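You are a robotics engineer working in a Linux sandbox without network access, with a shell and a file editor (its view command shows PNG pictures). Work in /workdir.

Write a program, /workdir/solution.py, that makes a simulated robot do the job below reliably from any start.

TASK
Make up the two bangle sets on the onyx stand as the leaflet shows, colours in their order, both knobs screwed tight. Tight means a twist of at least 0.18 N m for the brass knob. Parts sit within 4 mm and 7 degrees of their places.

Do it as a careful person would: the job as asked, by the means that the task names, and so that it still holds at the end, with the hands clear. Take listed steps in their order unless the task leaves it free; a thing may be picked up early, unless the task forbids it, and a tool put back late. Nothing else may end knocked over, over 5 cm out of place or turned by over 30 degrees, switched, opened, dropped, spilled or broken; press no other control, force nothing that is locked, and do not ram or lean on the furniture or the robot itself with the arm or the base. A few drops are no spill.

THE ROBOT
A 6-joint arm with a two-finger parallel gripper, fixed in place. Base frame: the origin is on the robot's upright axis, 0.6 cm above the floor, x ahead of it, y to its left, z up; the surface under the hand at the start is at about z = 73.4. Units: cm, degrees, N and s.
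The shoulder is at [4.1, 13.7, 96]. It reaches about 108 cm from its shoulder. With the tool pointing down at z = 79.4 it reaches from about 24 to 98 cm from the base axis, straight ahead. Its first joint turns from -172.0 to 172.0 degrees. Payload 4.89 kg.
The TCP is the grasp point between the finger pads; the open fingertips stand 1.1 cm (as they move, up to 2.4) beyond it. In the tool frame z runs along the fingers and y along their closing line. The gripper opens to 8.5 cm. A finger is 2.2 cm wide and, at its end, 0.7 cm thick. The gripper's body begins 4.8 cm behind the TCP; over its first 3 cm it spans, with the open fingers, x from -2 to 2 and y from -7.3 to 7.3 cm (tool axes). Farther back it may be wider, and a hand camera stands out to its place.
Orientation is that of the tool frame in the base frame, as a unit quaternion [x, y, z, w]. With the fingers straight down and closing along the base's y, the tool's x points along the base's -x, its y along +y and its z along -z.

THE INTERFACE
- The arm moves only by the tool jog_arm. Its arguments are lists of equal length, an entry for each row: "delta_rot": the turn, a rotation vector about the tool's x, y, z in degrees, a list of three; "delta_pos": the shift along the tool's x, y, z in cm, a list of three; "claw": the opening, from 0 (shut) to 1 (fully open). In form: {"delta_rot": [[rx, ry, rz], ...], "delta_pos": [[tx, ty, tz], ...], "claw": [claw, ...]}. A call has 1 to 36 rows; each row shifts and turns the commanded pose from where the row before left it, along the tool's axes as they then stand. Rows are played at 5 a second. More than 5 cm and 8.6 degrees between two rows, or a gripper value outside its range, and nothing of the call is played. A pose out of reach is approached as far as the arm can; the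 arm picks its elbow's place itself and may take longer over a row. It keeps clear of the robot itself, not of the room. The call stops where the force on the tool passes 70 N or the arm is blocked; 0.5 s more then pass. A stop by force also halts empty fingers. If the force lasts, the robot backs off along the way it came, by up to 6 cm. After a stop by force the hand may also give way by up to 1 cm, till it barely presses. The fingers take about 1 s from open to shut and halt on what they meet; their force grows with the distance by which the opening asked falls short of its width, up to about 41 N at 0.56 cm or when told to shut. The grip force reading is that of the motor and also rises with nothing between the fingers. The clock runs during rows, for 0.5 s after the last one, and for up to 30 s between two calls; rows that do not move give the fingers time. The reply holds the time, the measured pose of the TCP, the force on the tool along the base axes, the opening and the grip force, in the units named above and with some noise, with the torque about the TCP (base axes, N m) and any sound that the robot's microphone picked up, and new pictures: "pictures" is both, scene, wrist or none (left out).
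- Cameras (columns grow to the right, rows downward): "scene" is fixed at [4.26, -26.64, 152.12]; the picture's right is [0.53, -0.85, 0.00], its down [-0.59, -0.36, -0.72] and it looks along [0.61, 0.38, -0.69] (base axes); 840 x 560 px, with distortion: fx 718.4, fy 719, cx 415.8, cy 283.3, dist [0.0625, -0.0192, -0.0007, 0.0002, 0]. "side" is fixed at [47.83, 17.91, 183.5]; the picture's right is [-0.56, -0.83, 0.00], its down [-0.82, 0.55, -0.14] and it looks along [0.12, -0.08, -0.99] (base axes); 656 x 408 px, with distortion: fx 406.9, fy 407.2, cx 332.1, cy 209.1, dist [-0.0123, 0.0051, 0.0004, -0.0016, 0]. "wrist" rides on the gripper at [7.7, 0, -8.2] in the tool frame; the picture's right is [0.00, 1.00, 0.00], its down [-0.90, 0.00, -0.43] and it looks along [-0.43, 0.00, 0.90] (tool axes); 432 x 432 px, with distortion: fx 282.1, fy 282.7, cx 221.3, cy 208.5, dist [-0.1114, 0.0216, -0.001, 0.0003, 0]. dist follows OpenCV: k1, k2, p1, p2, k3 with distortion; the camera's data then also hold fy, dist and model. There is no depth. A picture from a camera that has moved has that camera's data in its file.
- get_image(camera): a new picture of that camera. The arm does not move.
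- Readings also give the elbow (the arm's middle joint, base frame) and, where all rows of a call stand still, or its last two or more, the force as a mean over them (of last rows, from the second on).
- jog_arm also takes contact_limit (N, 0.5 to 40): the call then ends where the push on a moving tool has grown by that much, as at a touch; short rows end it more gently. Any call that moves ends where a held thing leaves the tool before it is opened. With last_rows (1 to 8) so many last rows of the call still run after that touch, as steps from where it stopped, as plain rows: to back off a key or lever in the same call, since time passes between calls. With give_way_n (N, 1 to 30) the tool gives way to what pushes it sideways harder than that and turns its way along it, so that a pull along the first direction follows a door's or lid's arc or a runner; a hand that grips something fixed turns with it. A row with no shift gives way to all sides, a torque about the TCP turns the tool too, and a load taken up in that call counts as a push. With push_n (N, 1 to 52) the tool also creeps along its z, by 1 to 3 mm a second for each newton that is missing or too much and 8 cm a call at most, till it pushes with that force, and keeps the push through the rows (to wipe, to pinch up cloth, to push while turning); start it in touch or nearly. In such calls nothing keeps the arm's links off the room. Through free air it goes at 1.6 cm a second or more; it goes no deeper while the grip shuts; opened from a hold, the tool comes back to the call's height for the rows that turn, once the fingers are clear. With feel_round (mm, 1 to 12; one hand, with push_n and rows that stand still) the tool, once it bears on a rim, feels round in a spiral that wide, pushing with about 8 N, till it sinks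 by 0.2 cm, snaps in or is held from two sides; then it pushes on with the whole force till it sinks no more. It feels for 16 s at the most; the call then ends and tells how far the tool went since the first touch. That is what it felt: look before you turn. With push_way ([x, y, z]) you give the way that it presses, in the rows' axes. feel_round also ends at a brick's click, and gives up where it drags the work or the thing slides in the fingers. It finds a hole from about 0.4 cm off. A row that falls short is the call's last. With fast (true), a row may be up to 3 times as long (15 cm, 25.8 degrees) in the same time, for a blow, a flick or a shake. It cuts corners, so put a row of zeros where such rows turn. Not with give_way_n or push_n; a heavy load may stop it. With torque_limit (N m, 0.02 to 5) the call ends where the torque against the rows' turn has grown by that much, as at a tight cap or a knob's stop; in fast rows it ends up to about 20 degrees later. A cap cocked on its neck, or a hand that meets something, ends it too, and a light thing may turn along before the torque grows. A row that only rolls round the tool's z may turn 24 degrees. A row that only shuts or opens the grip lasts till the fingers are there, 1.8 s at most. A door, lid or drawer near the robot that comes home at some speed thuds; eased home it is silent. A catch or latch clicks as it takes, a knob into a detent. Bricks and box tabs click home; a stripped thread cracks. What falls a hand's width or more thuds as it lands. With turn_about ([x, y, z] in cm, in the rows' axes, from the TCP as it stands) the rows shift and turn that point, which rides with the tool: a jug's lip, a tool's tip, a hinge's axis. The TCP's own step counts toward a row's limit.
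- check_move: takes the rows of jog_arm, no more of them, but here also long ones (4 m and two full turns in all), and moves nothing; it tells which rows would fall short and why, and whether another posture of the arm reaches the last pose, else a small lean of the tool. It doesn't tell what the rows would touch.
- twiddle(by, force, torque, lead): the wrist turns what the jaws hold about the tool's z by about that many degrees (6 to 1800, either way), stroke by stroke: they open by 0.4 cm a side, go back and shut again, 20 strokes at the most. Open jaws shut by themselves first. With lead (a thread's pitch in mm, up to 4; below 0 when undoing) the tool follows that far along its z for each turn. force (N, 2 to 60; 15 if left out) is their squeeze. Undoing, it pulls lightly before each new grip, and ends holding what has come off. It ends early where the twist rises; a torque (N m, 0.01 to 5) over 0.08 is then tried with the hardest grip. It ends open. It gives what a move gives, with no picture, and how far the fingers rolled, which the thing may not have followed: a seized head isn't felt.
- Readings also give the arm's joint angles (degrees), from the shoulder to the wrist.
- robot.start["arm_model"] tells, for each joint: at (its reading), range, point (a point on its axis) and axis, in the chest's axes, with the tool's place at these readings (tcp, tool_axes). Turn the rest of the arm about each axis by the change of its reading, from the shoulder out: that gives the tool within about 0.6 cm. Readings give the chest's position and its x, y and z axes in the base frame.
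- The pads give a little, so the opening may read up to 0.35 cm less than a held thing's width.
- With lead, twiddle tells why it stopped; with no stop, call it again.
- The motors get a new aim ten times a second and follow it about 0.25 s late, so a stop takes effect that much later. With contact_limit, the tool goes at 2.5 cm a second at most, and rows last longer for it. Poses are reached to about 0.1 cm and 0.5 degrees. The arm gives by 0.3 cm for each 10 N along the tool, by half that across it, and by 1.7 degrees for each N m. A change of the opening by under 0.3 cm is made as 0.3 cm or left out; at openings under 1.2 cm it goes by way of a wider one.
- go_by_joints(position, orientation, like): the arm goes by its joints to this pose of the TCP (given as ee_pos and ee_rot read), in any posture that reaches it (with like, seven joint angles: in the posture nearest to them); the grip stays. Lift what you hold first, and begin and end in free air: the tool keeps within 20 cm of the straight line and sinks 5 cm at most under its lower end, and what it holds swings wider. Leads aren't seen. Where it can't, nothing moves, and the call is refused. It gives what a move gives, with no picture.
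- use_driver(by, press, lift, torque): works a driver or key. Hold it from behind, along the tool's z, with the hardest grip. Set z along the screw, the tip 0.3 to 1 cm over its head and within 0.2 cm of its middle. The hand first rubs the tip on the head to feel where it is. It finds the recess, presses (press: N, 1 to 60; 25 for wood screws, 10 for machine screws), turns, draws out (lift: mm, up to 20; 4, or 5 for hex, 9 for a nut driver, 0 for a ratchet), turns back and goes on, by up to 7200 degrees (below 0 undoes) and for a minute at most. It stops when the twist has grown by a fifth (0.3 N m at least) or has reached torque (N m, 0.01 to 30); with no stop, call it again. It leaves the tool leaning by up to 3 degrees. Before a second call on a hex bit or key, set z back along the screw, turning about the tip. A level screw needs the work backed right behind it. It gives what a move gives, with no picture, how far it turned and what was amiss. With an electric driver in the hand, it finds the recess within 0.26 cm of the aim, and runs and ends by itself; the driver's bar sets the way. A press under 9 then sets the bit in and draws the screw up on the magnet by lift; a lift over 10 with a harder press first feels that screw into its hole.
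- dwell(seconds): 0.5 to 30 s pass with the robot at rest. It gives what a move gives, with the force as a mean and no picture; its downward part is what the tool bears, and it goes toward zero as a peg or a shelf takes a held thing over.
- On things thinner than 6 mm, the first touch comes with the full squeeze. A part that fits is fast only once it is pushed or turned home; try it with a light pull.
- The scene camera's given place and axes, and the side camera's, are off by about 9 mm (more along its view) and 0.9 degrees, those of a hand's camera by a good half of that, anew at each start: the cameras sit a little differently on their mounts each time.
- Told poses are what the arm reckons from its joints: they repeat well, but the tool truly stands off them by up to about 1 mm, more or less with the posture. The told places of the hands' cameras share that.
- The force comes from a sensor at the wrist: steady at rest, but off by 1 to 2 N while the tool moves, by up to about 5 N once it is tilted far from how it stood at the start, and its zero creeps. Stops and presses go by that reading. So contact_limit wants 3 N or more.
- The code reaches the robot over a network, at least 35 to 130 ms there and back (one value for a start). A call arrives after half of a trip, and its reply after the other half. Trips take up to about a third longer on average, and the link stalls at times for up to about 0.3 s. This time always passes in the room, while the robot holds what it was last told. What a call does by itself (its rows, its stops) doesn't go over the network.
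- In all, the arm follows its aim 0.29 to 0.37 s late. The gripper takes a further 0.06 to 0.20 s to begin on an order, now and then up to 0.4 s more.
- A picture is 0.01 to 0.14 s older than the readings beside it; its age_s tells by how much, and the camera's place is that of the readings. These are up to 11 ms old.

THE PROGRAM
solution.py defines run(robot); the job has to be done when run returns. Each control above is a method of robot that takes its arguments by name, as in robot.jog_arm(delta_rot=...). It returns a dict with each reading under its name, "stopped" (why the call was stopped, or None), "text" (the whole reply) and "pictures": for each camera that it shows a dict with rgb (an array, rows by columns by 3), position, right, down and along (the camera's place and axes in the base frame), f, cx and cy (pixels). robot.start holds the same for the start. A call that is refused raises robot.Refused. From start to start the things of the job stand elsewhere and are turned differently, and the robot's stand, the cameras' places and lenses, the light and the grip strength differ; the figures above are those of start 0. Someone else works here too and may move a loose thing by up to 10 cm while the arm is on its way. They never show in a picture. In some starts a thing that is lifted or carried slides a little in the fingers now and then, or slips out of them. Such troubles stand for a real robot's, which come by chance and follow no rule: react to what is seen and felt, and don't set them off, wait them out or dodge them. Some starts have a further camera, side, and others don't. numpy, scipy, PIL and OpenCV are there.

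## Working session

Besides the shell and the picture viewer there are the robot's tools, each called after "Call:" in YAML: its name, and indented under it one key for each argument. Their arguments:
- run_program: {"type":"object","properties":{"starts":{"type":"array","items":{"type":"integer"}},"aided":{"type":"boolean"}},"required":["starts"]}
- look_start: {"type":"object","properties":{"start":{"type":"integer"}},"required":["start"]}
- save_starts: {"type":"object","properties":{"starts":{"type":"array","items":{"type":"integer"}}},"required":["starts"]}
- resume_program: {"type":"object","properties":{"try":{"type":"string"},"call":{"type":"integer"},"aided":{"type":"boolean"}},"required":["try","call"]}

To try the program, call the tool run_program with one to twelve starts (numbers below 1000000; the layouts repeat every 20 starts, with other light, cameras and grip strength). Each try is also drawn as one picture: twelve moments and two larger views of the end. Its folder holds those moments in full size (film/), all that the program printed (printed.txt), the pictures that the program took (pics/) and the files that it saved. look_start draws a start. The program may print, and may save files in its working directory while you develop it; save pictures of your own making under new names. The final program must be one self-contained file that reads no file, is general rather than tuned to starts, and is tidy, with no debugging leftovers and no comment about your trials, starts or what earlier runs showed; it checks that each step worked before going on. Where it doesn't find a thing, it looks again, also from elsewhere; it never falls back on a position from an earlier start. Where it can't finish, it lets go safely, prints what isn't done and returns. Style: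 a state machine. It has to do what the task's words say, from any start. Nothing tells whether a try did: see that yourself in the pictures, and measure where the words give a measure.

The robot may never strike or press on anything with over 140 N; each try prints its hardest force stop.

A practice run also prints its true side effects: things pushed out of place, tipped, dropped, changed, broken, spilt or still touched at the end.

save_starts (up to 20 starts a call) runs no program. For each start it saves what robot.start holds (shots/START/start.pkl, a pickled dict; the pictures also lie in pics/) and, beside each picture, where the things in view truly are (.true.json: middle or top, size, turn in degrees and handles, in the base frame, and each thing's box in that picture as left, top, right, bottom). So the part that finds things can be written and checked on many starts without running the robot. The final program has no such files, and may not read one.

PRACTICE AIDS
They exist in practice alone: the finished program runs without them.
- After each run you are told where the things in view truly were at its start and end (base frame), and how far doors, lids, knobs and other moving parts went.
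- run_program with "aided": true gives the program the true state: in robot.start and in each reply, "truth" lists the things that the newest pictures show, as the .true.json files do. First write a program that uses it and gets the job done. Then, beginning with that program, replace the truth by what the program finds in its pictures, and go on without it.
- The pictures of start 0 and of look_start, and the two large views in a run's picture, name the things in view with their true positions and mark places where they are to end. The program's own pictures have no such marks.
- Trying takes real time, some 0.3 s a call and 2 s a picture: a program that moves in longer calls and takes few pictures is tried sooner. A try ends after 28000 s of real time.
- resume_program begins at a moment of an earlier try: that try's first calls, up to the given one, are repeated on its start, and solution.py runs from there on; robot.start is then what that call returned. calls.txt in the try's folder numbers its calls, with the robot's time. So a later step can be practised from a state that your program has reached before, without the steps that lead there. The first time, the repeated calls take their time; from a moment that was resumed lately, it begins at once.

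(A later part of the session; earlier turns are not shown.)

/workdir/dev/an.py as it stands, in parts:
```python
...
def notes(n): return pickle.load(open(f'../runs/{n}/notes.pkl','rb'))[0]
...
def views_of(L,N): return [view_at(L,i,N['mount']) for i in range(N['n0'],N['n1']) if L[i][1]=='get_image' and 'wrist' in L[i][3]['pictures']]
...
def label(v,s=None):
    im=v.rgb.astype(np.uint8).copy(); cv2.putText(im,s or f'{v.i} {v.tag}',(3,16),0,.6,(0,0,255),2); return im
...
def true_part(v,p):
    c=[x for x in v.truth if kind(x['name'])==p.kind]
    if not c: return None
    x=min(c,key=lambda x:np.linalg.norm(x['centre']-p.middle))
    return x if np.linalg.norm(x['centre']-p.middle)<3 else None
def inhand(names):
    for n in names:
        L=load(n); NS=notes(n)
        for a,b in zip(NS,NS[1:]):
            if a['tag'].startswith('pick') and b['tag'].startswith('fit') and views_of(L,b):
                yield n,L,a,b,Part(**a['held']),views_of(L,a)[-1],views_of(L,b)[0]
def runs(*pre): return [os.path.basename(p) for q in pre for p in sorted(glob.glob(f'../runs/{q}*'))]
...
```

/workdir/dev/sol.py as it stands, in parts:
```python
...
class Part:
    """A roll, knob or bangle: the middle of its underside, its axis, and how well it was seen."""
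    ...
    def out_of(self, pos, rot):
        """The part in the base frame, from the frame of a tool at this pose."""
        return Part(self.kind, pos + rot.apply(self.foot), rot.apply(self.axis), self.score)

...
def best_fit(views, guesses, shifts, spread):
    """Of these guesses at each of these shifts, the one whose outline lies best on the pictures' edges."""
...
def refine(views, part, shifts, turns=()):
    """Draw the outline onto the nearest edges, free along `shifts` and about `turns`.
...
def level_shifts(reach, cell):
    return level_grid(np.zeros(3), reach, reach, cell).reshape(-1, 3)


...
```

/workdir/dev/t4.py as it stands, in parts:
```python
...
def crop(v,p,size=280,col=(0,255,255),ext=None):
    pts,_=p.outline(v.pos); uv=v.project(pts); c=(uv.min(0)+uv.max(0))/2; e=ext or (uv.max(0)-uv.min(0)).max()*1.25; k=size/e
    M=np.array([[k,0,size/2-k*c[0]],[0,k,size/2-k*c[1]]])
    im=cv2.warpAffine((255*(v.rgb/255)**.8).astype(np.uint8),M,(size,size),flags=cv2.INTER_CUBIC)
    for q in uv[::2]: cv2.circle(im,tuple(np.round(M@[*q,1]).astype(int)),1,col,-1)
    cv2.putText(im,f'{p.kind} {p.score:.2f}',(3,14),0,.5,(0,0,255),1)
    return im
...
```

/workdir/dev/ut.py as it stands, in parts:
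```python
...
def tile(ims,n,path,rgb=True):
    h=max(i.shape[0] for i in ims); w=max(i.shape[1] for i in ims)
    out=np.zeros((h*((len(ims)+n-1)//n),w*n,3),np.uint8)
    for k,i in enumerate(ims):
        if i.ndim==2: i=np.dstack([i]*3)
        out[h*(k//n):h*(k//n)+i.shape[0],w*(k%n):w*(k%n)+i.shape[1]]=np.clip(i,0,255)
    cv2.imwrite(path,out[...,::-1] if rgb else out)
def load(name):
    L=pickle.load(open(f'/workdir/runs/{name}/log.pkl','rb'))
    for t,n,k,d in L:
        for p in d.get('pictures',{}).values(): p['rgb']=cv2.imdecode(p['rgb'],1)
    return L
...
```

Call:
run_program:
  starts: [9,8,21,32]
  aided: true

```text
start 9: the program ran to its end; ended at 685 s after 224 calls; force stops 0; side effects: none; picture: runs/021_start9/film.png
truly, at the start (base frame, cm): onyx bangle stand middle [69.3, 14.1, 80.5], turned -89.0 degrees; velvet roll middle [73.7, 37.2, 78.7], turned 40.0 degrees; gold stone bangle middle [58.8, 29.6, 74.9], turned 94.0 degrees; red stone bangle middle [65.2, 46.7, 74.8], turned -173.0 degrees; white stone bangle middle [58.6, 40.9, 74.7], turned -169.0 degrees; white stone bangle middle [59.1, -0.8, 74.7], turned 109.0 degrees; red stone bangle middle [45.3, 45.8, 74.8], turned 127.0 degrees; gold stone bangle middle [80.8, 18.8, 74.9], turned -86.0 degrees; velvet roll middle [79.1, -22.2, 78.7], turned 135.0 degrees; blue stone bangle middle [58.9, -21.2, 74.9], turned -173.0 degrees; pink stone bangle middle [87.3, -13.7, 74.8], turned 12.0 degrees; green stone bangle middle [67.0, -8.9, 74.7], turned 162.0 degrees; green stone bangle middle [77.3, -2.2, 74.7], turned 22.0 degrees; pink stone bangle middle [68.5, -26.8, 74.8], turned -168.0 degrees; blue stone bangle middle [54.5, 17.1, 74.9], turned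 -167.0 degrees; brass knob middle [73.6, 54.6, 75.4], turned 32.0 degrees
truly, at the end (base frame, cm): onyx bangle stand middle [69.2, 14.0, 80.5], turned -88.0 degrees; velvet roll middle [69.0, 19.8, 81.1], turned 24.0 degrees; gold stone bangle middle [58.8, 29.6, 74.9], turned 94.0 degrees; red stone bangle middle [65.2, 46.7, 74.8], turned -173.0 degrees; white stone bangle middle [58.6, 40.9, 74.7], turned -169.0 degrees; white stone bangle middle [59.1, -0.8, 74.7], turned 109.0 degrees; red stone bangle middle [45.3, 45.8, 74.8], turned 127.0 degrees; gold stone bangle middle [80.8, 18.8, 74.9], turned -86.0 degrees; velvet roll middle [69.5, 8.2, 81.1], turned 156.0 degrees; blue stone bangle middle [58.9, -21.2, 74.9], turned -173.0 degrees; pink stone bangle middle [87.3, -13.7, 74.8], turned 12.0 degrees; green stone bangle middle [67.0, -8.9, 74.7], turned 162.0 degrees; green stone bangle middle [77.3, -2.2, 74.7], turned 22.0 degrees; pink stone bangle middle [68.5, -26.8, 74.8], turned -168.0 degrees; blue stone bangle middle [54.5, 17.1, 74.9], turned -167.0 degrees; brass knob middle [69.5, 8.2, 87.0], turned -16.0 degrees
FIT: the roll sits askew in the fingers
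Both sets are made up, and both knobs are tight

start 8: the program ran to its end; ended at 736 s after 251 calls; force stops 0; side effects: none; picture: runs/021_start8/film.png
truly, at the start (base frame, cm): onyx bangle stand middle [58.1, -27.2, 80.4], turned -29.0 degrees; velvet roll middle [80.3, -24.8, 78.6], turned -93.0 degrees; gold stone bangle middle [79.0, 3.8, 74.8], turned -58.0 degrees; red stone bangle middle [60.3, -8.4, 74.7], turned -113.0 degrees; white stone bangle middle [89.1, -5.2, 74.6], turned -122.0 degrees; white stone bangle middle [92.6, -19.7, 74.6], turned 133.0 degrees; red stone bangle middle [73.1, -7.4, 74.7], turned 20.0 degrees; gold stone bangle middle [79.0, -40.2, 74.8], turned -65.0 degrees; velvet roll middle [53.3, -46.0, 78.6], turned -171.0 degrees; blue stone bangle middle [34.8, -41.5, 74.8], turned 106.0 degrees; pink stone bangle middle [69.2, -46.2, 74.7], turned 179.0 degrees; green stone bangle middle [40.1, -29.7, 74.6], turned -1.0 degrees; green stone bangle middle [50.3, -57.0, 74.6], turned 167.0 degrees; pink stone bangle middle [37.4, -60.2, 74.7], turned -60.0 degrees; blue stone bangle middle [47.6, -34.4, 74.8], turned 55.0 degrees; brass knob middle [66.2, -15.6, 75.4], turned -60.0 degrees
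truly, at the end (base frame, cm): onyx bangle stand middle [58.1, -27.2, 80.4], turned -30.0 degrees; velvet roll middle [53.0, -24.3, 81.0], turned 163.0 degrees; gold stone bangle middle [79.0, 3.8, 74.8], turned -58.0 degrees; red stone bangle middle [60.3, -8.4, 74.7], turned -113.0 degrees; white stone bangle middle [89.1, -5.2, 74.6], turned -122.0 degrees; white stone bangle middle [92.6, -19.7, 74.6], turned 133.0 degrees; red stone bangle middle [73.1, -7.4, 74.7], turned 20.0 degrees; gold stone bangle middle [79.0, -40.2, 74.8], turned -65.0 degrees; velvet roll middle [63.2, -30.1, 81.0], turned 126.0 degrees; blue stone bangle middle [34.8, -41.5, 74.8], turned 106.0 degrees; pink stone bangle middle [69.2, -46.2, 74.7], turned 179.0 degrees; green stone bangle middle [40.1, -29.7, 74.6], turned -1.0 degrees; green stone bangle middle [50.3, -57.0, 74.6], turned 167.0 degrees; pink stone bangle middle [37.4, -60.2, 74.7], turned -60.0 degrees; blue stone bangle middle [47.6, -34.4, 74.8], turned 55.0 degrees; brass knob middle [53.0, -24.3, 86.9], turned 84.0 degrees
FIT: stopped in row 5: the held thing left the tool; the commanded pose is now the measured one
Both sets are made up, and both knobs are tight

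start 21: the program ran to its end; ended at 619 s after 196 calls; force stops 0; side effects: none; picture: runs/021_start21/film.png
truly, at the start (base frame, cm): onyx bangle stand middle [64.4, -34.1, 80.2], turned -131.0 degrees; velvet roll middle [83.4, -20.2, 78.4], turned 129.0 degrees; gold stone bangle middle [85.1, -9.4, 74.6], turned 154.0 degrees; red stone bangle middle [71.8, -16.4, 74.4], turned 20.0 degrees; white stone bangle middle [102.1, -37.6, 74.4], turned 73.0 degrees; white stone bangle middle [101.6, -22.2, 74.4], turned -163.0 degrees; red stone bangle middle [80.1, -0.6, 74.4], turned 21.0 degrees; gold stone bangle middle [86.5, -33.6, 74.6], turned -37.0 degrees; velvet roll middle [54.0, -49.5, 78.4], turned 51.0 degrees; blue stone bangle middle [36.2, -60.2, 74.6], turned -50.0 degrees; pink stone bangle middle [65.7, -58.9, 74.4], turned -54.0 degrees; green stone bangle middle [25.3, -51.1, 74.4], turned -131.0 degrees; green stone bangle middle [45.1, -34.6, 74.4], turned 108.0 degrees; pink stone bangle middle [55.4, -70.6, 74.4], turned -48.0 degrees; blue stone bangle middle [46.2, -56.3, 74.6], turned -130.0 degrees; brass knob middle [76.1, -41.4, 75.1], turned 126.0 degrees
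truly, at the end (base frame, cm): onyx bangle stand middle [64.4, -34.1, 80.2], turned -130.0 degrees; velvet roll middle [60.6, -38.5, 80.8], turned 113.0 degrees; gold stone bangle middle [85.1, -9.4, 74.6], turned 154.0 degrees; red stone bangle middle [71.8, -16.4, 74.4], turned 20.0 degrees; white stone bangle middle [102.1, -37.6, 74.4], turned 73.0 degrees; white stone bangle middle [101.6, -22.2, 74.4], turned -163.0 degrees; red stone bangle middle [80.1, -0.6, 74.4], turned 21.0 degrees; gold stone bangle middle [86.5, -33.6, 74.6], turned -37.0 degrees; velvet roll middle [68.1, -29.7, 80.8], turned 68.0 degrees; blue stone bangle middle [36.2, -60.2, 74.6], turned -50.0 degrees; pink stone bangle middle [65.7, -58.9, 74.4], turned -54.0 degrees; green stone bangle middle [25.3, -51.1, 74.4], turned -131.0 degrees; green stone bangle middle [45.1, -34.6, 74.4], turned 108.0 degrees; pink stone bangle middle [55.4, -70.6, 74.4], turned -48.0 degrees; blue stone bangle middle [46.2, -56.3, 74.6], turned -130.0 degrees; brass knob middle [60.6, -38.6, 86.7], turned 96.0 degrees
Both sets are made up, and both knobs are tight

start 32: the program ran to its end; ended at 617 s after 197 calls; force stops 0; side effects: none; picture: runs/021_start32/film.png
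truly, at the start (base frame, cm): onyx bangle stand middle [57.2, -34.4, 80.6], turned -146.0 degrees; velvet roll middle [72.9, -9.5, 78.8], turned -60.0 degrees; gold stone bangle middle [87.4, -29.9, 75.0], turned -88.0 degrees; red stone bangle middle [65.3, -18.4, 74.8], turned 32.0 degrees; white stone bangle middle [86.5, -18.7, 74.8], turned -90.0 degrees; white stone bangle middle [51.8, -20.0, 74.8], turned -167.0 degrees; red stone bangle middle [79.3, -4.7, 74.8], turned -34.0 degrees; gold stone bangle middle [61.7, -10.5, 75.0], turned -124.0 degrees; velvet roll middle [18.9, -45.0, 78.8], turned -167.0 degrees; blue stone bangle middle [34.4, -48.4, 75.0], turned -60.0 degrees; pink stone bangle middle [31.5, -39.1, 74.8], turned -11.0 degrees; green stone bangle middle [38.0, -23.9, 74.8], turned 123.0 degrees; green stone bangle middle [67.1, -44.3, 74.8], turned 16.0 degrees; pink stone bangle middle [42.2, -31.3, 74.8], turned -147.0 degrees; blue stone bangle middle [38.1, -62.8, 75.0], turned 162.0 degrees; brass knob middle [76.0, -24.4, 75.5], turned 27.0 degrees
truly, at the end (base frame, cm): onyx bangle stand middle [57.1, -34.3, 80.6], turned -145.0 degrees; velvet roll middle [61.9, -31.0, 81.2], turned -96.0 degrees; gold stone bangle middle [87.4, -29.9, 75.0], turned -88.0 degrees; red stone bangle middle [65.3, -18.4, 74.8], turned 32.0 degrees; white stone bangle middle [86.5, -18.7, 74.8], turned -90.0 degrees; white stone bangle middle [51.8, -20.0, 74.8], turned -167.0 degrees; red stone bangle middle [79.3, -4.7, 74.8], turned -34.0 degrees; gold stone bangle middle [61.7, -10.5, 75.0], turned -124.0 degrees; velvet roll middle [52.4, -37.6, 81.2], turned 169.0 degrees; blue stone bangle middle [34.4, -48.4, 75.0], turned -60.0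 degrees; pink stone bangle middle [31.5, -39.1, 74.8], turned -11.0 degrees; green stone bangle middle [38.0, -23.9, 74.8], turned 123.0 degrees; green stone bangle middle [67.1, -44.3, 74.8], turned 16.0 degrees; pink stone bangle middle [42.2, -31.3, 74.8], turned -147.0 degrees; blue stone bangle middle [38.1, -62.8, 75.0], turned 162.0 degrees; brass knob middle [52.3, -37.6, 87.1], turned 12.0 degrees
Both sets are made up, and both knobs are tight
```

```bash
cd /workdir/dev && cp sol.py ../solution.py && cp sol.py ../solution_v2.py && python - <<'E'
from an import *
ims=[]
for n in runs('021'):
    L=load(n); NS=notes(n)
    for P,N in zip(NS,NS[1:]):
        top=N['stand'][0][2]+10.4
        if N['tag'].startswith('start_thread'):
            print(n,' '.join('%.2f %s %s|'%(l[3]['ee_pos'][2]-top,np.round(l[3]['force']).astype(int),(l[3]['stopped'] or '')[11:17]) for l in L[N['n0']-1:N['n1']]))
        if N['tag'].startswith('screw'):
            print('     ',[(round(l[3]['ee_pos'][2]-top,2).item(),l[3].get('fingers rolled')) for l in L[N['n0']:N['n1']] if l[1]=='twiddle'],[l[3].get('heard') for l in L[P['n0']:N['n1']] if l[3].get('heard')])
        if 'askew' in N['dbg2']:
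            v=views_of(L,N)[0]; p=Part(**P['held']).out_of(v.hp,v.hr); x=true_part(v,p); print(x,p.middle)
            ims+=[label(v),crop(v,refine([v],p,v.hr.as_matrix().T[::2]),432)]
tile(ims,2,'../v/a.png')
E
```

```text
021_start21 2.69 [0 1 1] row 9:| 2.44 [0 0 3] | 2.35 [0 0 1] | 2.35 [-1  1 -3] row 6:| 2.35 [0 1 0] |
      [(2.35, 540.0), (2.09, 540.0), (1.85, 540.0), (1.68, 284.0)] []
021_start21 2.63 [-1  0 -2] row 9:| 2.38 [0 1 0] | 2.29 [-3  2  3] | 2.30 [-1 -1 -1] row 7:| 2.30 [1 0 1] |
      [(2.05, 540.0), (1.96, 540.0), (1.78, 540.0), (1.68, 264.0)] []
021_start32 2.63 [ 0 -1 -1] row 9:| 2.48 [ 0 -2  3] | 2.38 [ 4 -1  1] | 2.39 [ 1  2 -1] row 8:| 2.43 [ 0 -1  0] |
      [(2.19, 540.0), (2.12, 540.0), (1.9, 540.0), (1.85, 265.0)] []
021_start32 2.85 [ 0 -1 -2] row 9:| 2.41 [ 1 -1  0] | 2.30 [ 1 -1  3] | 2.30 [-1 -1 -4] row 7:| 2.30 [ 0 -1  0] |
      [(2.16, 540.0), (1.97, 540.0), (1.85, 540.0), (1.69, 250.0)] []
021_start8 2.84 [-1  1 -1] row 6:| 2.64 [-1 -5  2] | 2.54 [ 1 -3  2] | 2.54 [ 0  1 -2] row 6:| 2.55 [0 1 0] |
      [(2.44, 540.0), (2.25, 540.0), (1.98, 540.0), (1.92, 298.0)] []
021_start8 2.59 [ 0  1 -1] row 9:| 2.34 [-1  2  4] | 2.22 [0 1 3] | 2.22 [-1  2 -3] row 7:| 2.22 [0 1 1] |
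      [(2.2, 540.0), (1.92, 540.0), (1.8, 540.0), (1.69, 273.0)] []
{'name': 'velvet roll', 'centre': [69.4, 8.2, 94.6], 'size': [4.8, 4.7, 9.2], 'yaw': 148.0, 'tilt': 0, 'foot_top_z': [90.0, 99.2]} [69.4   8.24 94.5 ]
021_start9 2.76 [ 0  0 -2] row 9:| 2.60 [-3 -1  2] | 2.48 [5 6 3] | 2.50 [ 1  4 -2] row 8:| 2.51 [0 0 0] |
      [(2.4, 540.0), (2.19, 540.0), (1.96, 540.0), (1.87, 273.0)] []
021_start9 2.74 [0 0 1] row 9:| 2.59 [-2  3  2] | 2.51 [-4  0  3] | 2.49 [ 1  0 -1] row 8:| 2.52 [0 0 0] |
      [(2.34, 540.0), (2.18, 540.0), (1.99, 540.0), (1.9, 258.0)] []
```

View /workdir/v/a.png

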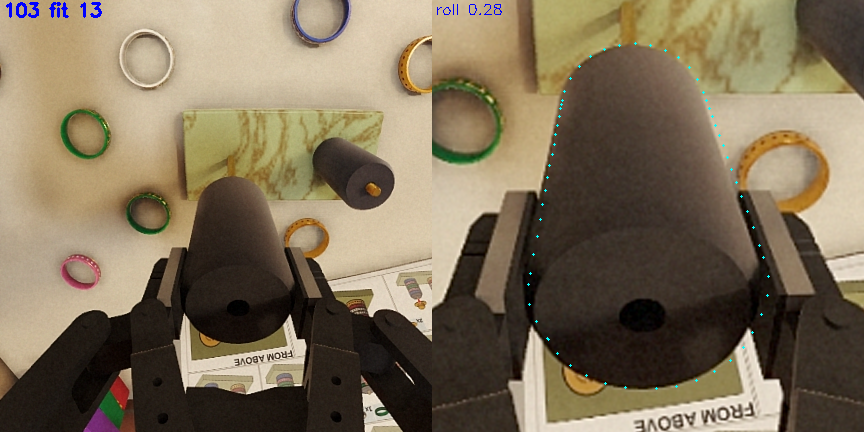

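```bash
cd /workdir/dev && cat > t27.py <<'E'
from an import *
R={};Y={}
for n,L,a,b,h,v0,v in inhand(runs('010','011','012','013','021')):
    if v.gap<1: continue
    p=h.out_of(v.hp,v.hr); M=v.hr.as_matrix().T; x=true_part(v,p)
    g=best_fit([v],[p],level_shifts(1.5,.06)[:,:2]@M[::2],.08); row=[]
    for sh in (M[::2],M):
        u,m=(refine([v],q,sh) for q in (p,g)); s=m if m.score>u.score+.05 else u
        row+=[s.score,*(M@(s.middle-(x['centre'] if x else p.middle)))]
    R.setdefault(h.kind if h.kind in('roll','knob','white') else 'b',[]).append(row); Y.setdefault(n,[]).append(M[1]@(s.middle-p.middle))
for k,X in R.items(): print(k,len(X)); print(np.percentile(X,[0,5,50,95,100],axis=0))
print({n[2:]:(round(float(np.mean(y)),2),round(float(np.std(y)),2)) for n,y in Y.items()})
E
python t27.py
```

```text
roll 47
[[ 0.28 -0.11 -0.1  -0.28  0.97 -0.1  -0.1  -0.1 ]
 [ 0.51 -0.09 -0.07 -0.08  0.97 -0.06 -0.08 -0.09]
 [ 0.96  0.    0.02  0.01  1.    0.01  0.02  0.  ]
 [ 1.    0.12  0.11  0.13  1.    0.08  0.12  0.12]
 [ 1.    0.22  0.14  0.16  1.    0.13  0.16  0.16]]
b 188
[[ 0.49 -0.14 -0.14 -0.11  0.51 -0.15 -0.14 -0.22]
 [ 0.53 -0.08 -0.08 -0.04  0.54 -0.07 -0.08 -0.05]
 [ 0.62  0.03  0.01  0.04  0.66  0.03  0.01  0.05]
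 [ 0.74  0.11  0.1   0.17  0.8   0.12  0.11  0.17]
 [ 0.82  0.18  0.18  0.24  0.98  0.18  0.22  0.23]]
white 38
[[ 0.39 -0.09 -0.13 -0.18  0.5  -0.09 -0.11 -0.18]
 [ 0.44 -0.05 -0.07 -0.13  0.52 -0.04 -0.07 -0.17]
 [ 0.57  0.05  0.   -0.02  0.6   0.06  0.   -0.03]
 [ 0.64  0.13  0.08  0.06  0.68  0.13  0.15  0.05]
 [ 0.68  0.14  0.13  0.09  0.7   0.15  0.17  0.08]]
knob 46
[[ 0.51 -0.08 -0.1  -0.03  0.88 -0.09 -0.11 -0.02]
 [ 0.61 -0.07 -0.03 -0.01  0.9  -0.06 -0.07 -0.01]
 [ 0.86  0.03 -0.    0.07  0.96  0.04  0.02  0.07]
 [ 0.97  0.1   0.04  0.2   1.    0.1   0.09  0.15]
 [ 1.    0.12  0.14  0.25  1.    0.12  0.19  0.24]]
{'0_start1': (0.04, 0.02), '0_start3': (0.01, 0.01), '0_start6': (-0.03, 0.02), '0_start7': (-0.0, 0.01), '1_start10': (-0.02, 0.02), '1_start13': (0.06, 0.02), '1_start14': (0.02, 0.02), '1_start2': (0.0, 0.01), '1_start4': (0.02, 0.02), '1_start5': (-0.04, 0.01), '1_start8': (0.03, 0.02), '1_start9': (-0.08, 0.02), '2_start11': (-0.01, 0.02), '2_start12': (0.01, 0.02), '2_start15': (-0.01, 0.01), '2_start16': (0.03, 0.01), '3_start17': (-0.02, 0.02), '3_start18': (0.0, 0.02), '3_start19': (0.04, 0.02), '1_start21': (0.07, 0.02), '1_start32': (-0.0, 0.02)}
```

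```bash
cd /workdir/dev; cat build.sh; wc -l p*.py; cat p7_job.py
```

```text
cd /workdir/dev; cat p[0-9]*.py > sol.py; if [ $# -gt 0 ]; then cat sol.py "$@" > ../solution.py; fi
   22 p0_head.py
  216 p1_arm.py
  104 p2_view.py
  171 p3_stand.py
  168 p4_parts.py
  156 p5_spot.py
  177 p6_table.py
  447 p7_job.py
 1461 total


# ----------------------------------------------------------------- the job

NOMINAL_TABLE_Z = 74.0
CLEAR_HEIGHT = 16.0  # over the table, for the lowest point of the hand and of what it holds
PALM_DEPTH = 4.8
TOUCH = 4.0  # N
KNOB_SEATED = 1.2  # how far a tight knob reaches down over its post
THREAD_PITCH = 0.125
TIGHTENING_TORQUE = 0.3  # N m
MOST_SETBACKS = 14  # in one step

# Views of the slab for calibration: turn of the wrist, shift ahead, shift to the left, height.
CALIBRATION_VIEWS = ((0, 0, 0, 19), (75, 0, 0, 19), (150, 0, 0, 19), (-75, 0, 0, 19), (-150, 0, 0, 19),
                     (0, 0, 7, 19), (0, 0, -7, 19), (0, -7, 0, 22), (0, 6, 0, 28))
# Rounds of looking for parts: distance from the stand, height, first turn of the wrist.
SURVEYS = ((20, 32, -157), (28, 34, -140), (8, 24, -150))
# Sideways offsets at which a part is tried on its post.
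PROBES = [np.zeros(3)] + [0.14 * ring * heading(angle) for ring in (1, 2) for angle in range(0, 360, 60 // ring)]


@dataclass
class Step:
    """One part to fit: its kind, its post, and the height of its underside over the slab."""

    kind: str
    post: int
    height: float

    def seated(self, stand):
        return Part(self.kind, stand.post(self.post, self.height), UP)

    def __str__(self):
        return f"{name_of(self.kind)} at {self.height:.1f} cm on the {('left', 'right')[self.post]} post"


def leaflet_steps():
    """Both rolls, then the bangles pair by pair from the bottom up, then both knobs."""
    steps = [Step("roll", post, 0.0) for post in (0, 1)]
    for level in range(len(SETS[0])):
        for post, colours in enumerate(SETS):
            steps.append(Step(colours[level], post, sum(BANGLE_HEIGHTS[below] for below in colours[:level])))
    return steps + [Step("knob", post, POST_HEIGHT - KNOB_SEATED) for post in (0, 1)]


class State(Enum):
    FIND_STAND = auto()
    MEASURE_STAND = auto()
    SURVEY = auto()
    SEARCH = auto()
    APPROACH = auto()
    PICK = auto()
    SET_DOWN = auto()
    FIT = auto()
    START_THREAD = auto()
    SCREW = auto()
    CHECK = auto()
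    RECOVER = auto()
    GIVE_UP = auto()
    WITHDRAW = auto()
    END = auto()


class Job:
    """The state machine. Each state is the method of that name, which gives the next state."""

    def __init__(self, robot):
        self.robot, self.arm = robot, Arm(robot)
        self.mount = np.zeros(6)
        self.stand = self.table = None
        self.steps, self.done = leaflet_steps(), []
        self.target = self.held = self.grip = None
        self.begin_step()

    def begin_step(self):
        self.surveys = self.setbacks = self.picks = 0
        self.failed_grasps = []
        self.last_seen_at = None
        self.left_on_post = self.knob_is_tight = False

    def run(self):
        state = State.FIND_STAND
        while state is not State.END:
            try:
                state = getattr(self, state.name.lower())()
            except (Setback, self.robot.Refused) as setback:
                print(f"{state.name}: {setback}")
                self.setbacks += 1
                retry = State.RECOVER if self.setbacks < MOST_SETBACKS else State.GIVE_UP
                state = {State.GIVE_UP: State.WITHDRAW, State.WITHDRAW: State.END}.get(state, retry)
        for step in self.steps:
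            print(f"Not done: {step}")
        if not self.steps:
            print("Both sets are made up, and both knobs are tight")

    # ------------------------------------------------------------- helpers

    @property
    def table_z(self):
        return self.table.z if self.table else NOMINAL_TABLE_Z

    def go_over(self, place, rot):
        """Carry the hand, and what it holds, to above a place."""
        hanging = -rot.apply(self.held.corners)[:, 2].min() if self.held else 0.0
        self.arm.travel(place, rot, self.table_z + CLEAR_HEIGHT + max(hanging, 2.0), 3.0 if self.held else 4.5)

    def look(self):
        view = View(self.arm.picture(), self.mount)
        for corners in finger_pieces(self.arm.gap):
            view.hide(self.arm.pos + self.arm.rot.apply(corners))
        return view

    def look_from(self, place, yaw, ahead, height):
        """A view along a yaw, with the TCP so far ahead of a place and so high over the table."""
        self.go_over(at_height(place + ahead * heading(yaw), self.table_z + height), hand_turn(yaw))
        return self.look()

    def look_round(self, place, turns, ahead, height):
        """Views at several turns of the wrist; the parts that they show are noted."""
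        self.arm.opening = self.arm.FULL_OPENING
        views = [self.look_from(place, self.arm.swing(place) + turn, ahead, height) for turn in turns]
        for view in views:
            self.table.note(view)
        return views

    def known_parts(self):
        """The fitted parts, and the loose ones that several views have shown."""
        return [step.seated(self.stand) for step in self.done] + [part for part in self.table.parts if part.score > 1]

    def yaw_across_stand(self):
        """The yaw nearest to the arm's own at which the camera sees both posts side by side."""
        swing = self.arm.swing(self.stand.middle)
        return swing + wrap(2 * (self.stand.yaw + 90 - swing)) / 2

    def follow_stand(self, view):
        """Bring the stand's pose up to date; if it has been moved, find it again and start over."""
        if self.stand.follow(view):
            return
        middle = self.stand.middle
        for turn in (0, 70, -70, 140):
            if self.stand.find_again(self.look_from(middle, self.arm.swing(middle) + turn, 0, 30)):
                raise Setback("the stand has been moved")
        raise Setback("the stand is not in sight")

    def feel_top(self, expected, margin):
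        """By how much the top of a post or knob is higher than expected, felt with the shut fingers."""
        arm, touching = self.arm, expected + fingertip_reach(0.0) * UP
        self.go_over(touching + margin * UP, hand_turn(self.yaw_across_stand()))
        arm.set_opening(0.0)
        arm.settle(expected)
        if not arm.move_to_height(touching[2] - margin, step=0.2, touch=TOUCH):
            raise Setback("nothing was felt where the post should be")
        excess = arm.pos[2] - touching[2]
        arm.move_to_height(arm.pos[2] + 2.0)
        return excess

    def still_holding(self):
        return self.held is not None and abs(self.arm.gap - self.grip.width) < 0.4

    def check_hold(self):
        if not self.still_holding():
            raise Setback(f"the {self.held.name} is not in the fingers")

    def measure_hold(self, view):
        """Note where the held part is in the fingers, and tell how far it has slid."""
        arm = self.arm
        expected = self.held.out_of(arm.pos, arm.rot)
        pad_plane = arm.rot.as_matrix().T[::2]
        anywhere = best_fit([view], [expected], level_shifts(1.5, 0.06)[:, :2] @ pad_plane, 0.08)
        unmoved, moved = (refine([view], guess, pad_plane) for guess in (expected, anywhere))
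        seen = moved if moved.score > unmoved.score + 0.05 else unmoved
        if seen.score < 0.3:
            raise Setback(f"the {seen.name} sits askew in the fingers")
        slide = np.linalg.norm(seen.foot - expected.foot)
        if slide > 0.2:
            self.held = seen.into(arm.pos, arm.rot)
        return slide

    def let_go(self):
        self.arm.set_opening(self.grip.opening)
        self.held = None

    # -------------------------------------------------------------- states

    def find_stand(self):
        """Find the slab in any camera, or else by sweeping the hand camera over the table."""
        arm = self.arm
        base = at_height(arm.shoulder, NOMINAL_TABLE_Z + SLAB_HEIGHT)
        sightings = [find_slab(View(arm.picture(camera)), base, 100) for camera in self.robot.start["pictures"]]
        places = [middle for score, middle, _ in sorted(sightings, key=lambda sighting: -sighting[0]) if score > 0.3]
        places += [base + 68 * heading(bearing(arm.pos - base) + turn) for turn in (0, 25, -25, 50, -50)]
        arm.opening = arm.FULL_OPENING
        for place in places:
            score, middle, yaw = find_slab(self.look_from(place, arm.swing(place), -5, 30), place, 35)
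            if score > 0.45:
                left = bearing(middle - base) + 90
                self.stand = Stand(middle, left + wrap(2 * (yaw - left)) / 2)
                return State.MEASURE_STAND
        raise Setback("the stand is not in sight")

    def measure_stand(self):
        """Calibrate the hand camera on the slab, find the posts, and feel how high they are."""
        stand = self.stand
        yaw = self.arm.swing(stand.middle)
        views = [self.look_from(stand.middle + left * heading(yaw + 90), yaw + turn, ahead, height)
                 for turn, ahead, left, height in CALIBRATION_VIEWS]
        mount = stand.calibrate(views)
        stand.learn(views)
        # Pictures cannot tell the camera's height on its mount from the height of the slab.
        camera_up = views[0].told_rot.inv().apply(UP)
        rise = -mount[:3] @ camera_up
        rise += self.feel_top(stand.post(0, POST_HEIGHT + rise), 3.0)
        mount[:3] += rise * camera_up
        stand.middle[2] += rise
        self.mount, self.table = mount, Table(self.arm, stand)
        return State.SURVEY

    def survey(self):
        """Look outward from over the stand, all the way round; from elsewhere when asked again."""
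        kind = self.steps[0].kind
        if self.surveys == len(SURVEYS):
            print(f"No loose {name_of(kind)} was found")
            return State.GIVE_UP
        distance, height, first = SURVEYS[self.surveys]
        self.surveys += 1
        self.table.parts, self.table.sights = [], []
        middle = self.stand.middle
        views = self.look_round(middle, range(first, 170, 45), distance, height)
        self.last_seen_at = None
        if self.surveys > 1 and not self.table.loose(kind):
            self.last_seen_at = self.table.find_fallen(views, kind, middle, 45, self.known_parts()).middle
        return State.APPROACH

    def search(self):
        """Look from all sides at where a part went missing; it may lie any way up, or on the stand."""
        kind, known = self.steps[0].kind, self.known_parts()
        place, self.last_seen_at = self.last_seen_at, None
        for _ in range(2):
            part = self.table.find_fallen(self.look_round(place, range(-150, 151, 60), -6, 26), kind, place, 22, known)
            if part.score < max(0.8 * LEAST_SCORES[kind], 0.4):
                return State.APPROACH
            if apart(part.middle, place) < 10:
                break
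            place = part.middle
        self.table.forget(part.middle)
        self.target = part
        return State.PICK

    def approach(self):
        """Go over the best seen part of the kind that is due, and see whether it is still there."""
        kind, table = self.steps[0].kind, self.table
        one_missing = len(table.loose(kind)) < sum(step.kind == kind for step in self.steps)
        if self.last_seen_at is not None and (one_missing or self.failed_grasps):
            return State.SEARCH
        if not table.loose(kind):
            return State.SURVEY
        part = best_of(table.loose(kind))
        table.forget(part.middle)
        self.last_seen_at = part.middle
        rot, risk = table.plan_grasp(part, self.failed_grasps)
        self.arm.opening = self.arm.FULL_OPENING
        if risk > 5:
            inward = self.arm.swing(part.foot) + 160
            self.go_over(part.foot + 24 * UP, hand_turn(inward, leaning(inward, 20)))
            table.note(self.look())
        self.go_over(grasp_place(part, rot), rot)
        there = [seen for seen in table.note(self.look())
                 if apart(seen.middle, part.middle) < 3 and GRIPS[seen.kind] == GRIPS[kind]]
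        table.forget(part.middle)
        if not there:
            raise Setback(f"the {part.name} is not where it was seen")
        self.target = Part(kind, there[0].foot, UP)
        return State.PICK

    def pick(self):
        """Come down to just over the part, look at it once more, and take it."""
        arm, part = self.arm, self.target
        self.last_seen_at = part.middle
        self.picks += 1
        if self.picks > MOST_SETBACKS:
            return State.GIVE_UP
        rot, _ = self.table.plan_grasp(part, self.failed_grasps)
        self.failed_grasps.append(rot)
        self.grip = grip_for(part, rot)
        arm.opening = self.grip.opening
        place = grasp_place(part, rot)
        self.go_over(place, rot)
        if arm.move(at_height(place, part.corners[:, 2].max() + 3.2), step=0.4, touch=TOUCH):
            raise Setback(f"the hand met something over the {part.name}")
        view = self.look()
        part = refine([view], best_fit([view], [part], level_shifts(0.8, 0.08), 0.07), LEVEL)
        on_table = part.foot[2] < self.table_z + 0.3
        if part.score < 0.3 or (on_table and kind_by_colour(view, part) != part.kind):
            self.table.note(view)
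            raise Setback(f"there is no {part.name} under the hand")
        place = grasp_place(part, rot)
        arm.settle(place)
        if arm.move_to_height(place[2], step=0.3, touch=TOUCH):
            raise Setback(f"the fingers met something beside the {part.name}")
        arm.set_opening(0.0)
        self.held = part.into(arm.pos, arm.rot)
        self.held.foot[1] = 0.0
        self.check_hold()
        self.failed_grasps = []
        return State.FIT if on_table and angle_between(self.held.axis, -UP) < 4 else State.SET_DOWN

    def set_down(self):
        """Stand the held part on a free spot, from where it can be taken squarely."""
        arm = self.arm
        pos, rot = self.table.plan_setting_down(self.held)
        self.go_over(pos, rot)
        self.check_hold()
        if not arm.move(pos + UP, step=0.4, touch=TOUCH):
            arm.move(pos - 0.3 * UP, step=0.12, touch=TOUCH)
        part = self.held.out_of(arm.pos, arm.rot)
        if arm.pos[2] > pos[2] + 1.2:
            raise Setback(f"the spot for the {part.name} is not free")
        self.let_go()
        self.table.parts.append(Part(part.kind, at_height(part.foot, self.table_z), UP, np.inf))
        return State.APPROACH

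    def fit(self):
        """Lower the held part over its post, feeling for the way in where it catches."""
        arm, stand, step = self.arm, self.stand, self.steps[0]
        self.go_over(stand.post(step.post), hand_turn(self.yaw_across_stand()))
        view = self.look()
        self.check_hold()
        if self.measure_hold(view) > 0.35 and step.kind == "knob":
            raise Setback("the knob has slid in the fingers")
        self.follow_stand(view)
        rim, entry = {"roll": (POST_HEIGHT, 1.0), "knob": (POST_HEIGHT, 0.22)}.get(step.kind, (ROLL_HEIGHT, 1.0))
        offset = -arm.rot.apply(self.held.foot)
        on_rim = stand.post(step.post, rim) + offset
        arm.settle(on_rim)
        if arm.move_to_height(on_rim[2] + 0.8, step=0.4, touch=TOUCH):
            raise Setback(f"the {self.held.name} met something over the post")
        for probe in PROBES:
            arm.settle(on_rim + probe)
            touched = arm.move_to_height(on_rim[2] - entry - 0.8, step=0.2, touch=TOUCH)
            self.check_hold()
            if arm.pos[2] < on_rim[2] - entry:
                break
            arm.move_to_height(arm.pos[2] + 0.5)
        else:
            raise Setback(f"the {self.held.name} does not go onto its post")
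        if step.kind == "knob":
            if not touched:
                raise Setback("the knob did not meet its thread")
            return State.START_THREAD
        # The post's tip keeps the palm from taking the lowest bangles all the way: they slide the rest.
        seat = stand.middle[2] + max(step.height + offset[2], POST_HEIGHT + 0.3 - PALM_DEPTH)
        if not arm.move_to_height(seat + 0.6, step=0.5, touch=2 * TOUCH):
            arm.move_to_height(seat + 0.05, step=0.2, touch=2 * TOUCH)
        if arm.pos[2] > seat + 0.8:
            raise Setback(f"the {self.held.name} sticks on its way down")
        self.left_on_post = True
        self.let_go()
        return State.CHECK

    def start_thread(self):
        """Turn the knob back and then on under a light push, and let go once it resists a light pull."""
        arm = self.arm
        swing = arm.swing(arm.pos)
        for turn in (145, -145):
            arm.roll(swing + turn, at_height(self.held.foot, 0.0), TOUCH)
        caught = arm.move_to_height(arm.pos[2] + 1.2, step=0.1, touch=2 * TOUCH)
        self.check_hold()
        if not caught:
            raise Setback("the knob has not caught its thread")
        self.left_on_post = True
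        self.let_go()
        return State.SCREW

    def screw(self):
        """Run the knob down its thread until the twist shows that it is tight."""
        arm, upright = self.arm, hand_turn(self.yaw_across_stand())
        top, bottom = arm.pos[2], grasp_place(self.steps[0].seated(self.stand), upright)[2]
        for turns in np.arange(0.0, 9.0, 1.5):
            arm.move(at_height(arm.pos, max(top - turns * THREAD_PITCH, bottom)), upright)
            self.knob_is_tight = arm.screw(1.5 * 360, TIGHTENING_TORQUE, THREAD_PITCH)
            if self.knob_is_tight:
                return State.CHECK
            if arm.gap < GRIPS["knob"].width:
                break
        raise Setback("the knob did not tighten")

    def check(self):
        """See, or for a knob feel, whether the part that is due sits where it belongs."""
        arm, step = self.arm, self.steps[0]
        yaw = self.yaw_across_stand() + (0, 30, -30)[self.setbacks % 3]
        view = self.look_from(self.stand.post(step.post), yaw, -8, 18)
        self.follow_stand(view)
        part = step.seated(self.stand)
        if step.kind == "knob":
            proud = self.feel_top(part.foot + part.height * UP, 2.2)
            in_place = proud > -0.7
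            if in_place and (proud > 0.25 or not self.knob_is_tight):
                print("CHECK: the knob is not yet screwed home")
                self.setbacks += 1
                arm.set_opening(GRIPS["knob"].opening)
                arm.move_to_height(grasp_place(part, arm.rot)[2] + proud, step=0.3, touch=TOUCH)
                return State.SCREW if self.setbacks < MOST_SETBACKS else State.GIVE_UP
        else:
            stack_height = 0.0 if step.kind == "roll" else step.height + part.height
            in_place = shows_stack(view, self.stand.post(step.post), stack_height)
        if not in_place:
            print(f"CHECK: there is no {step}")
            self.last_seen_at, self.left_on_post = part.foot, False
            return State.APPROACH
        self.done.append(self.steps.pop(0))
        self.begin_step()
        return State.APPROACH if self.steps else State.WITHDRAW

    def recover(self):
        """Get the hand clear after a setback, and go on from what it holds and sees."""
        arm = self.arm
        if self.table is None:
            return State.FIND_STAND
        arm.rest()
        place = arm.pos
        if self.held and not self.still_holding():
            self.last_seen_at = place
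            self.let_go()
        view = self.look_from(place, arm.swing(place), -3, 24)
        if self.held:
            return State.SET_DOWN
        self.table.note(view)
        return State.CHECK if self.left_on_post or self.stand.outside(place) < 0 else State.APPROACH

    def give_up(self):
        """Put down whatever is in the hand."""
        if self.still_holding():
            self.set_down()
        return State.WITHDRAW

    def withdraw(self):
        """Leave the hand empty, and well clear of the work."""
        if self.held:
            self.arm.move_to_height(self.table_z + 2.5, step=0.3, touch=TOUCH)
            self.let_go()
        self.arm.rise(self.table_z + 26)
        return State.END


def run(robot):
    Job(robot).run()
```

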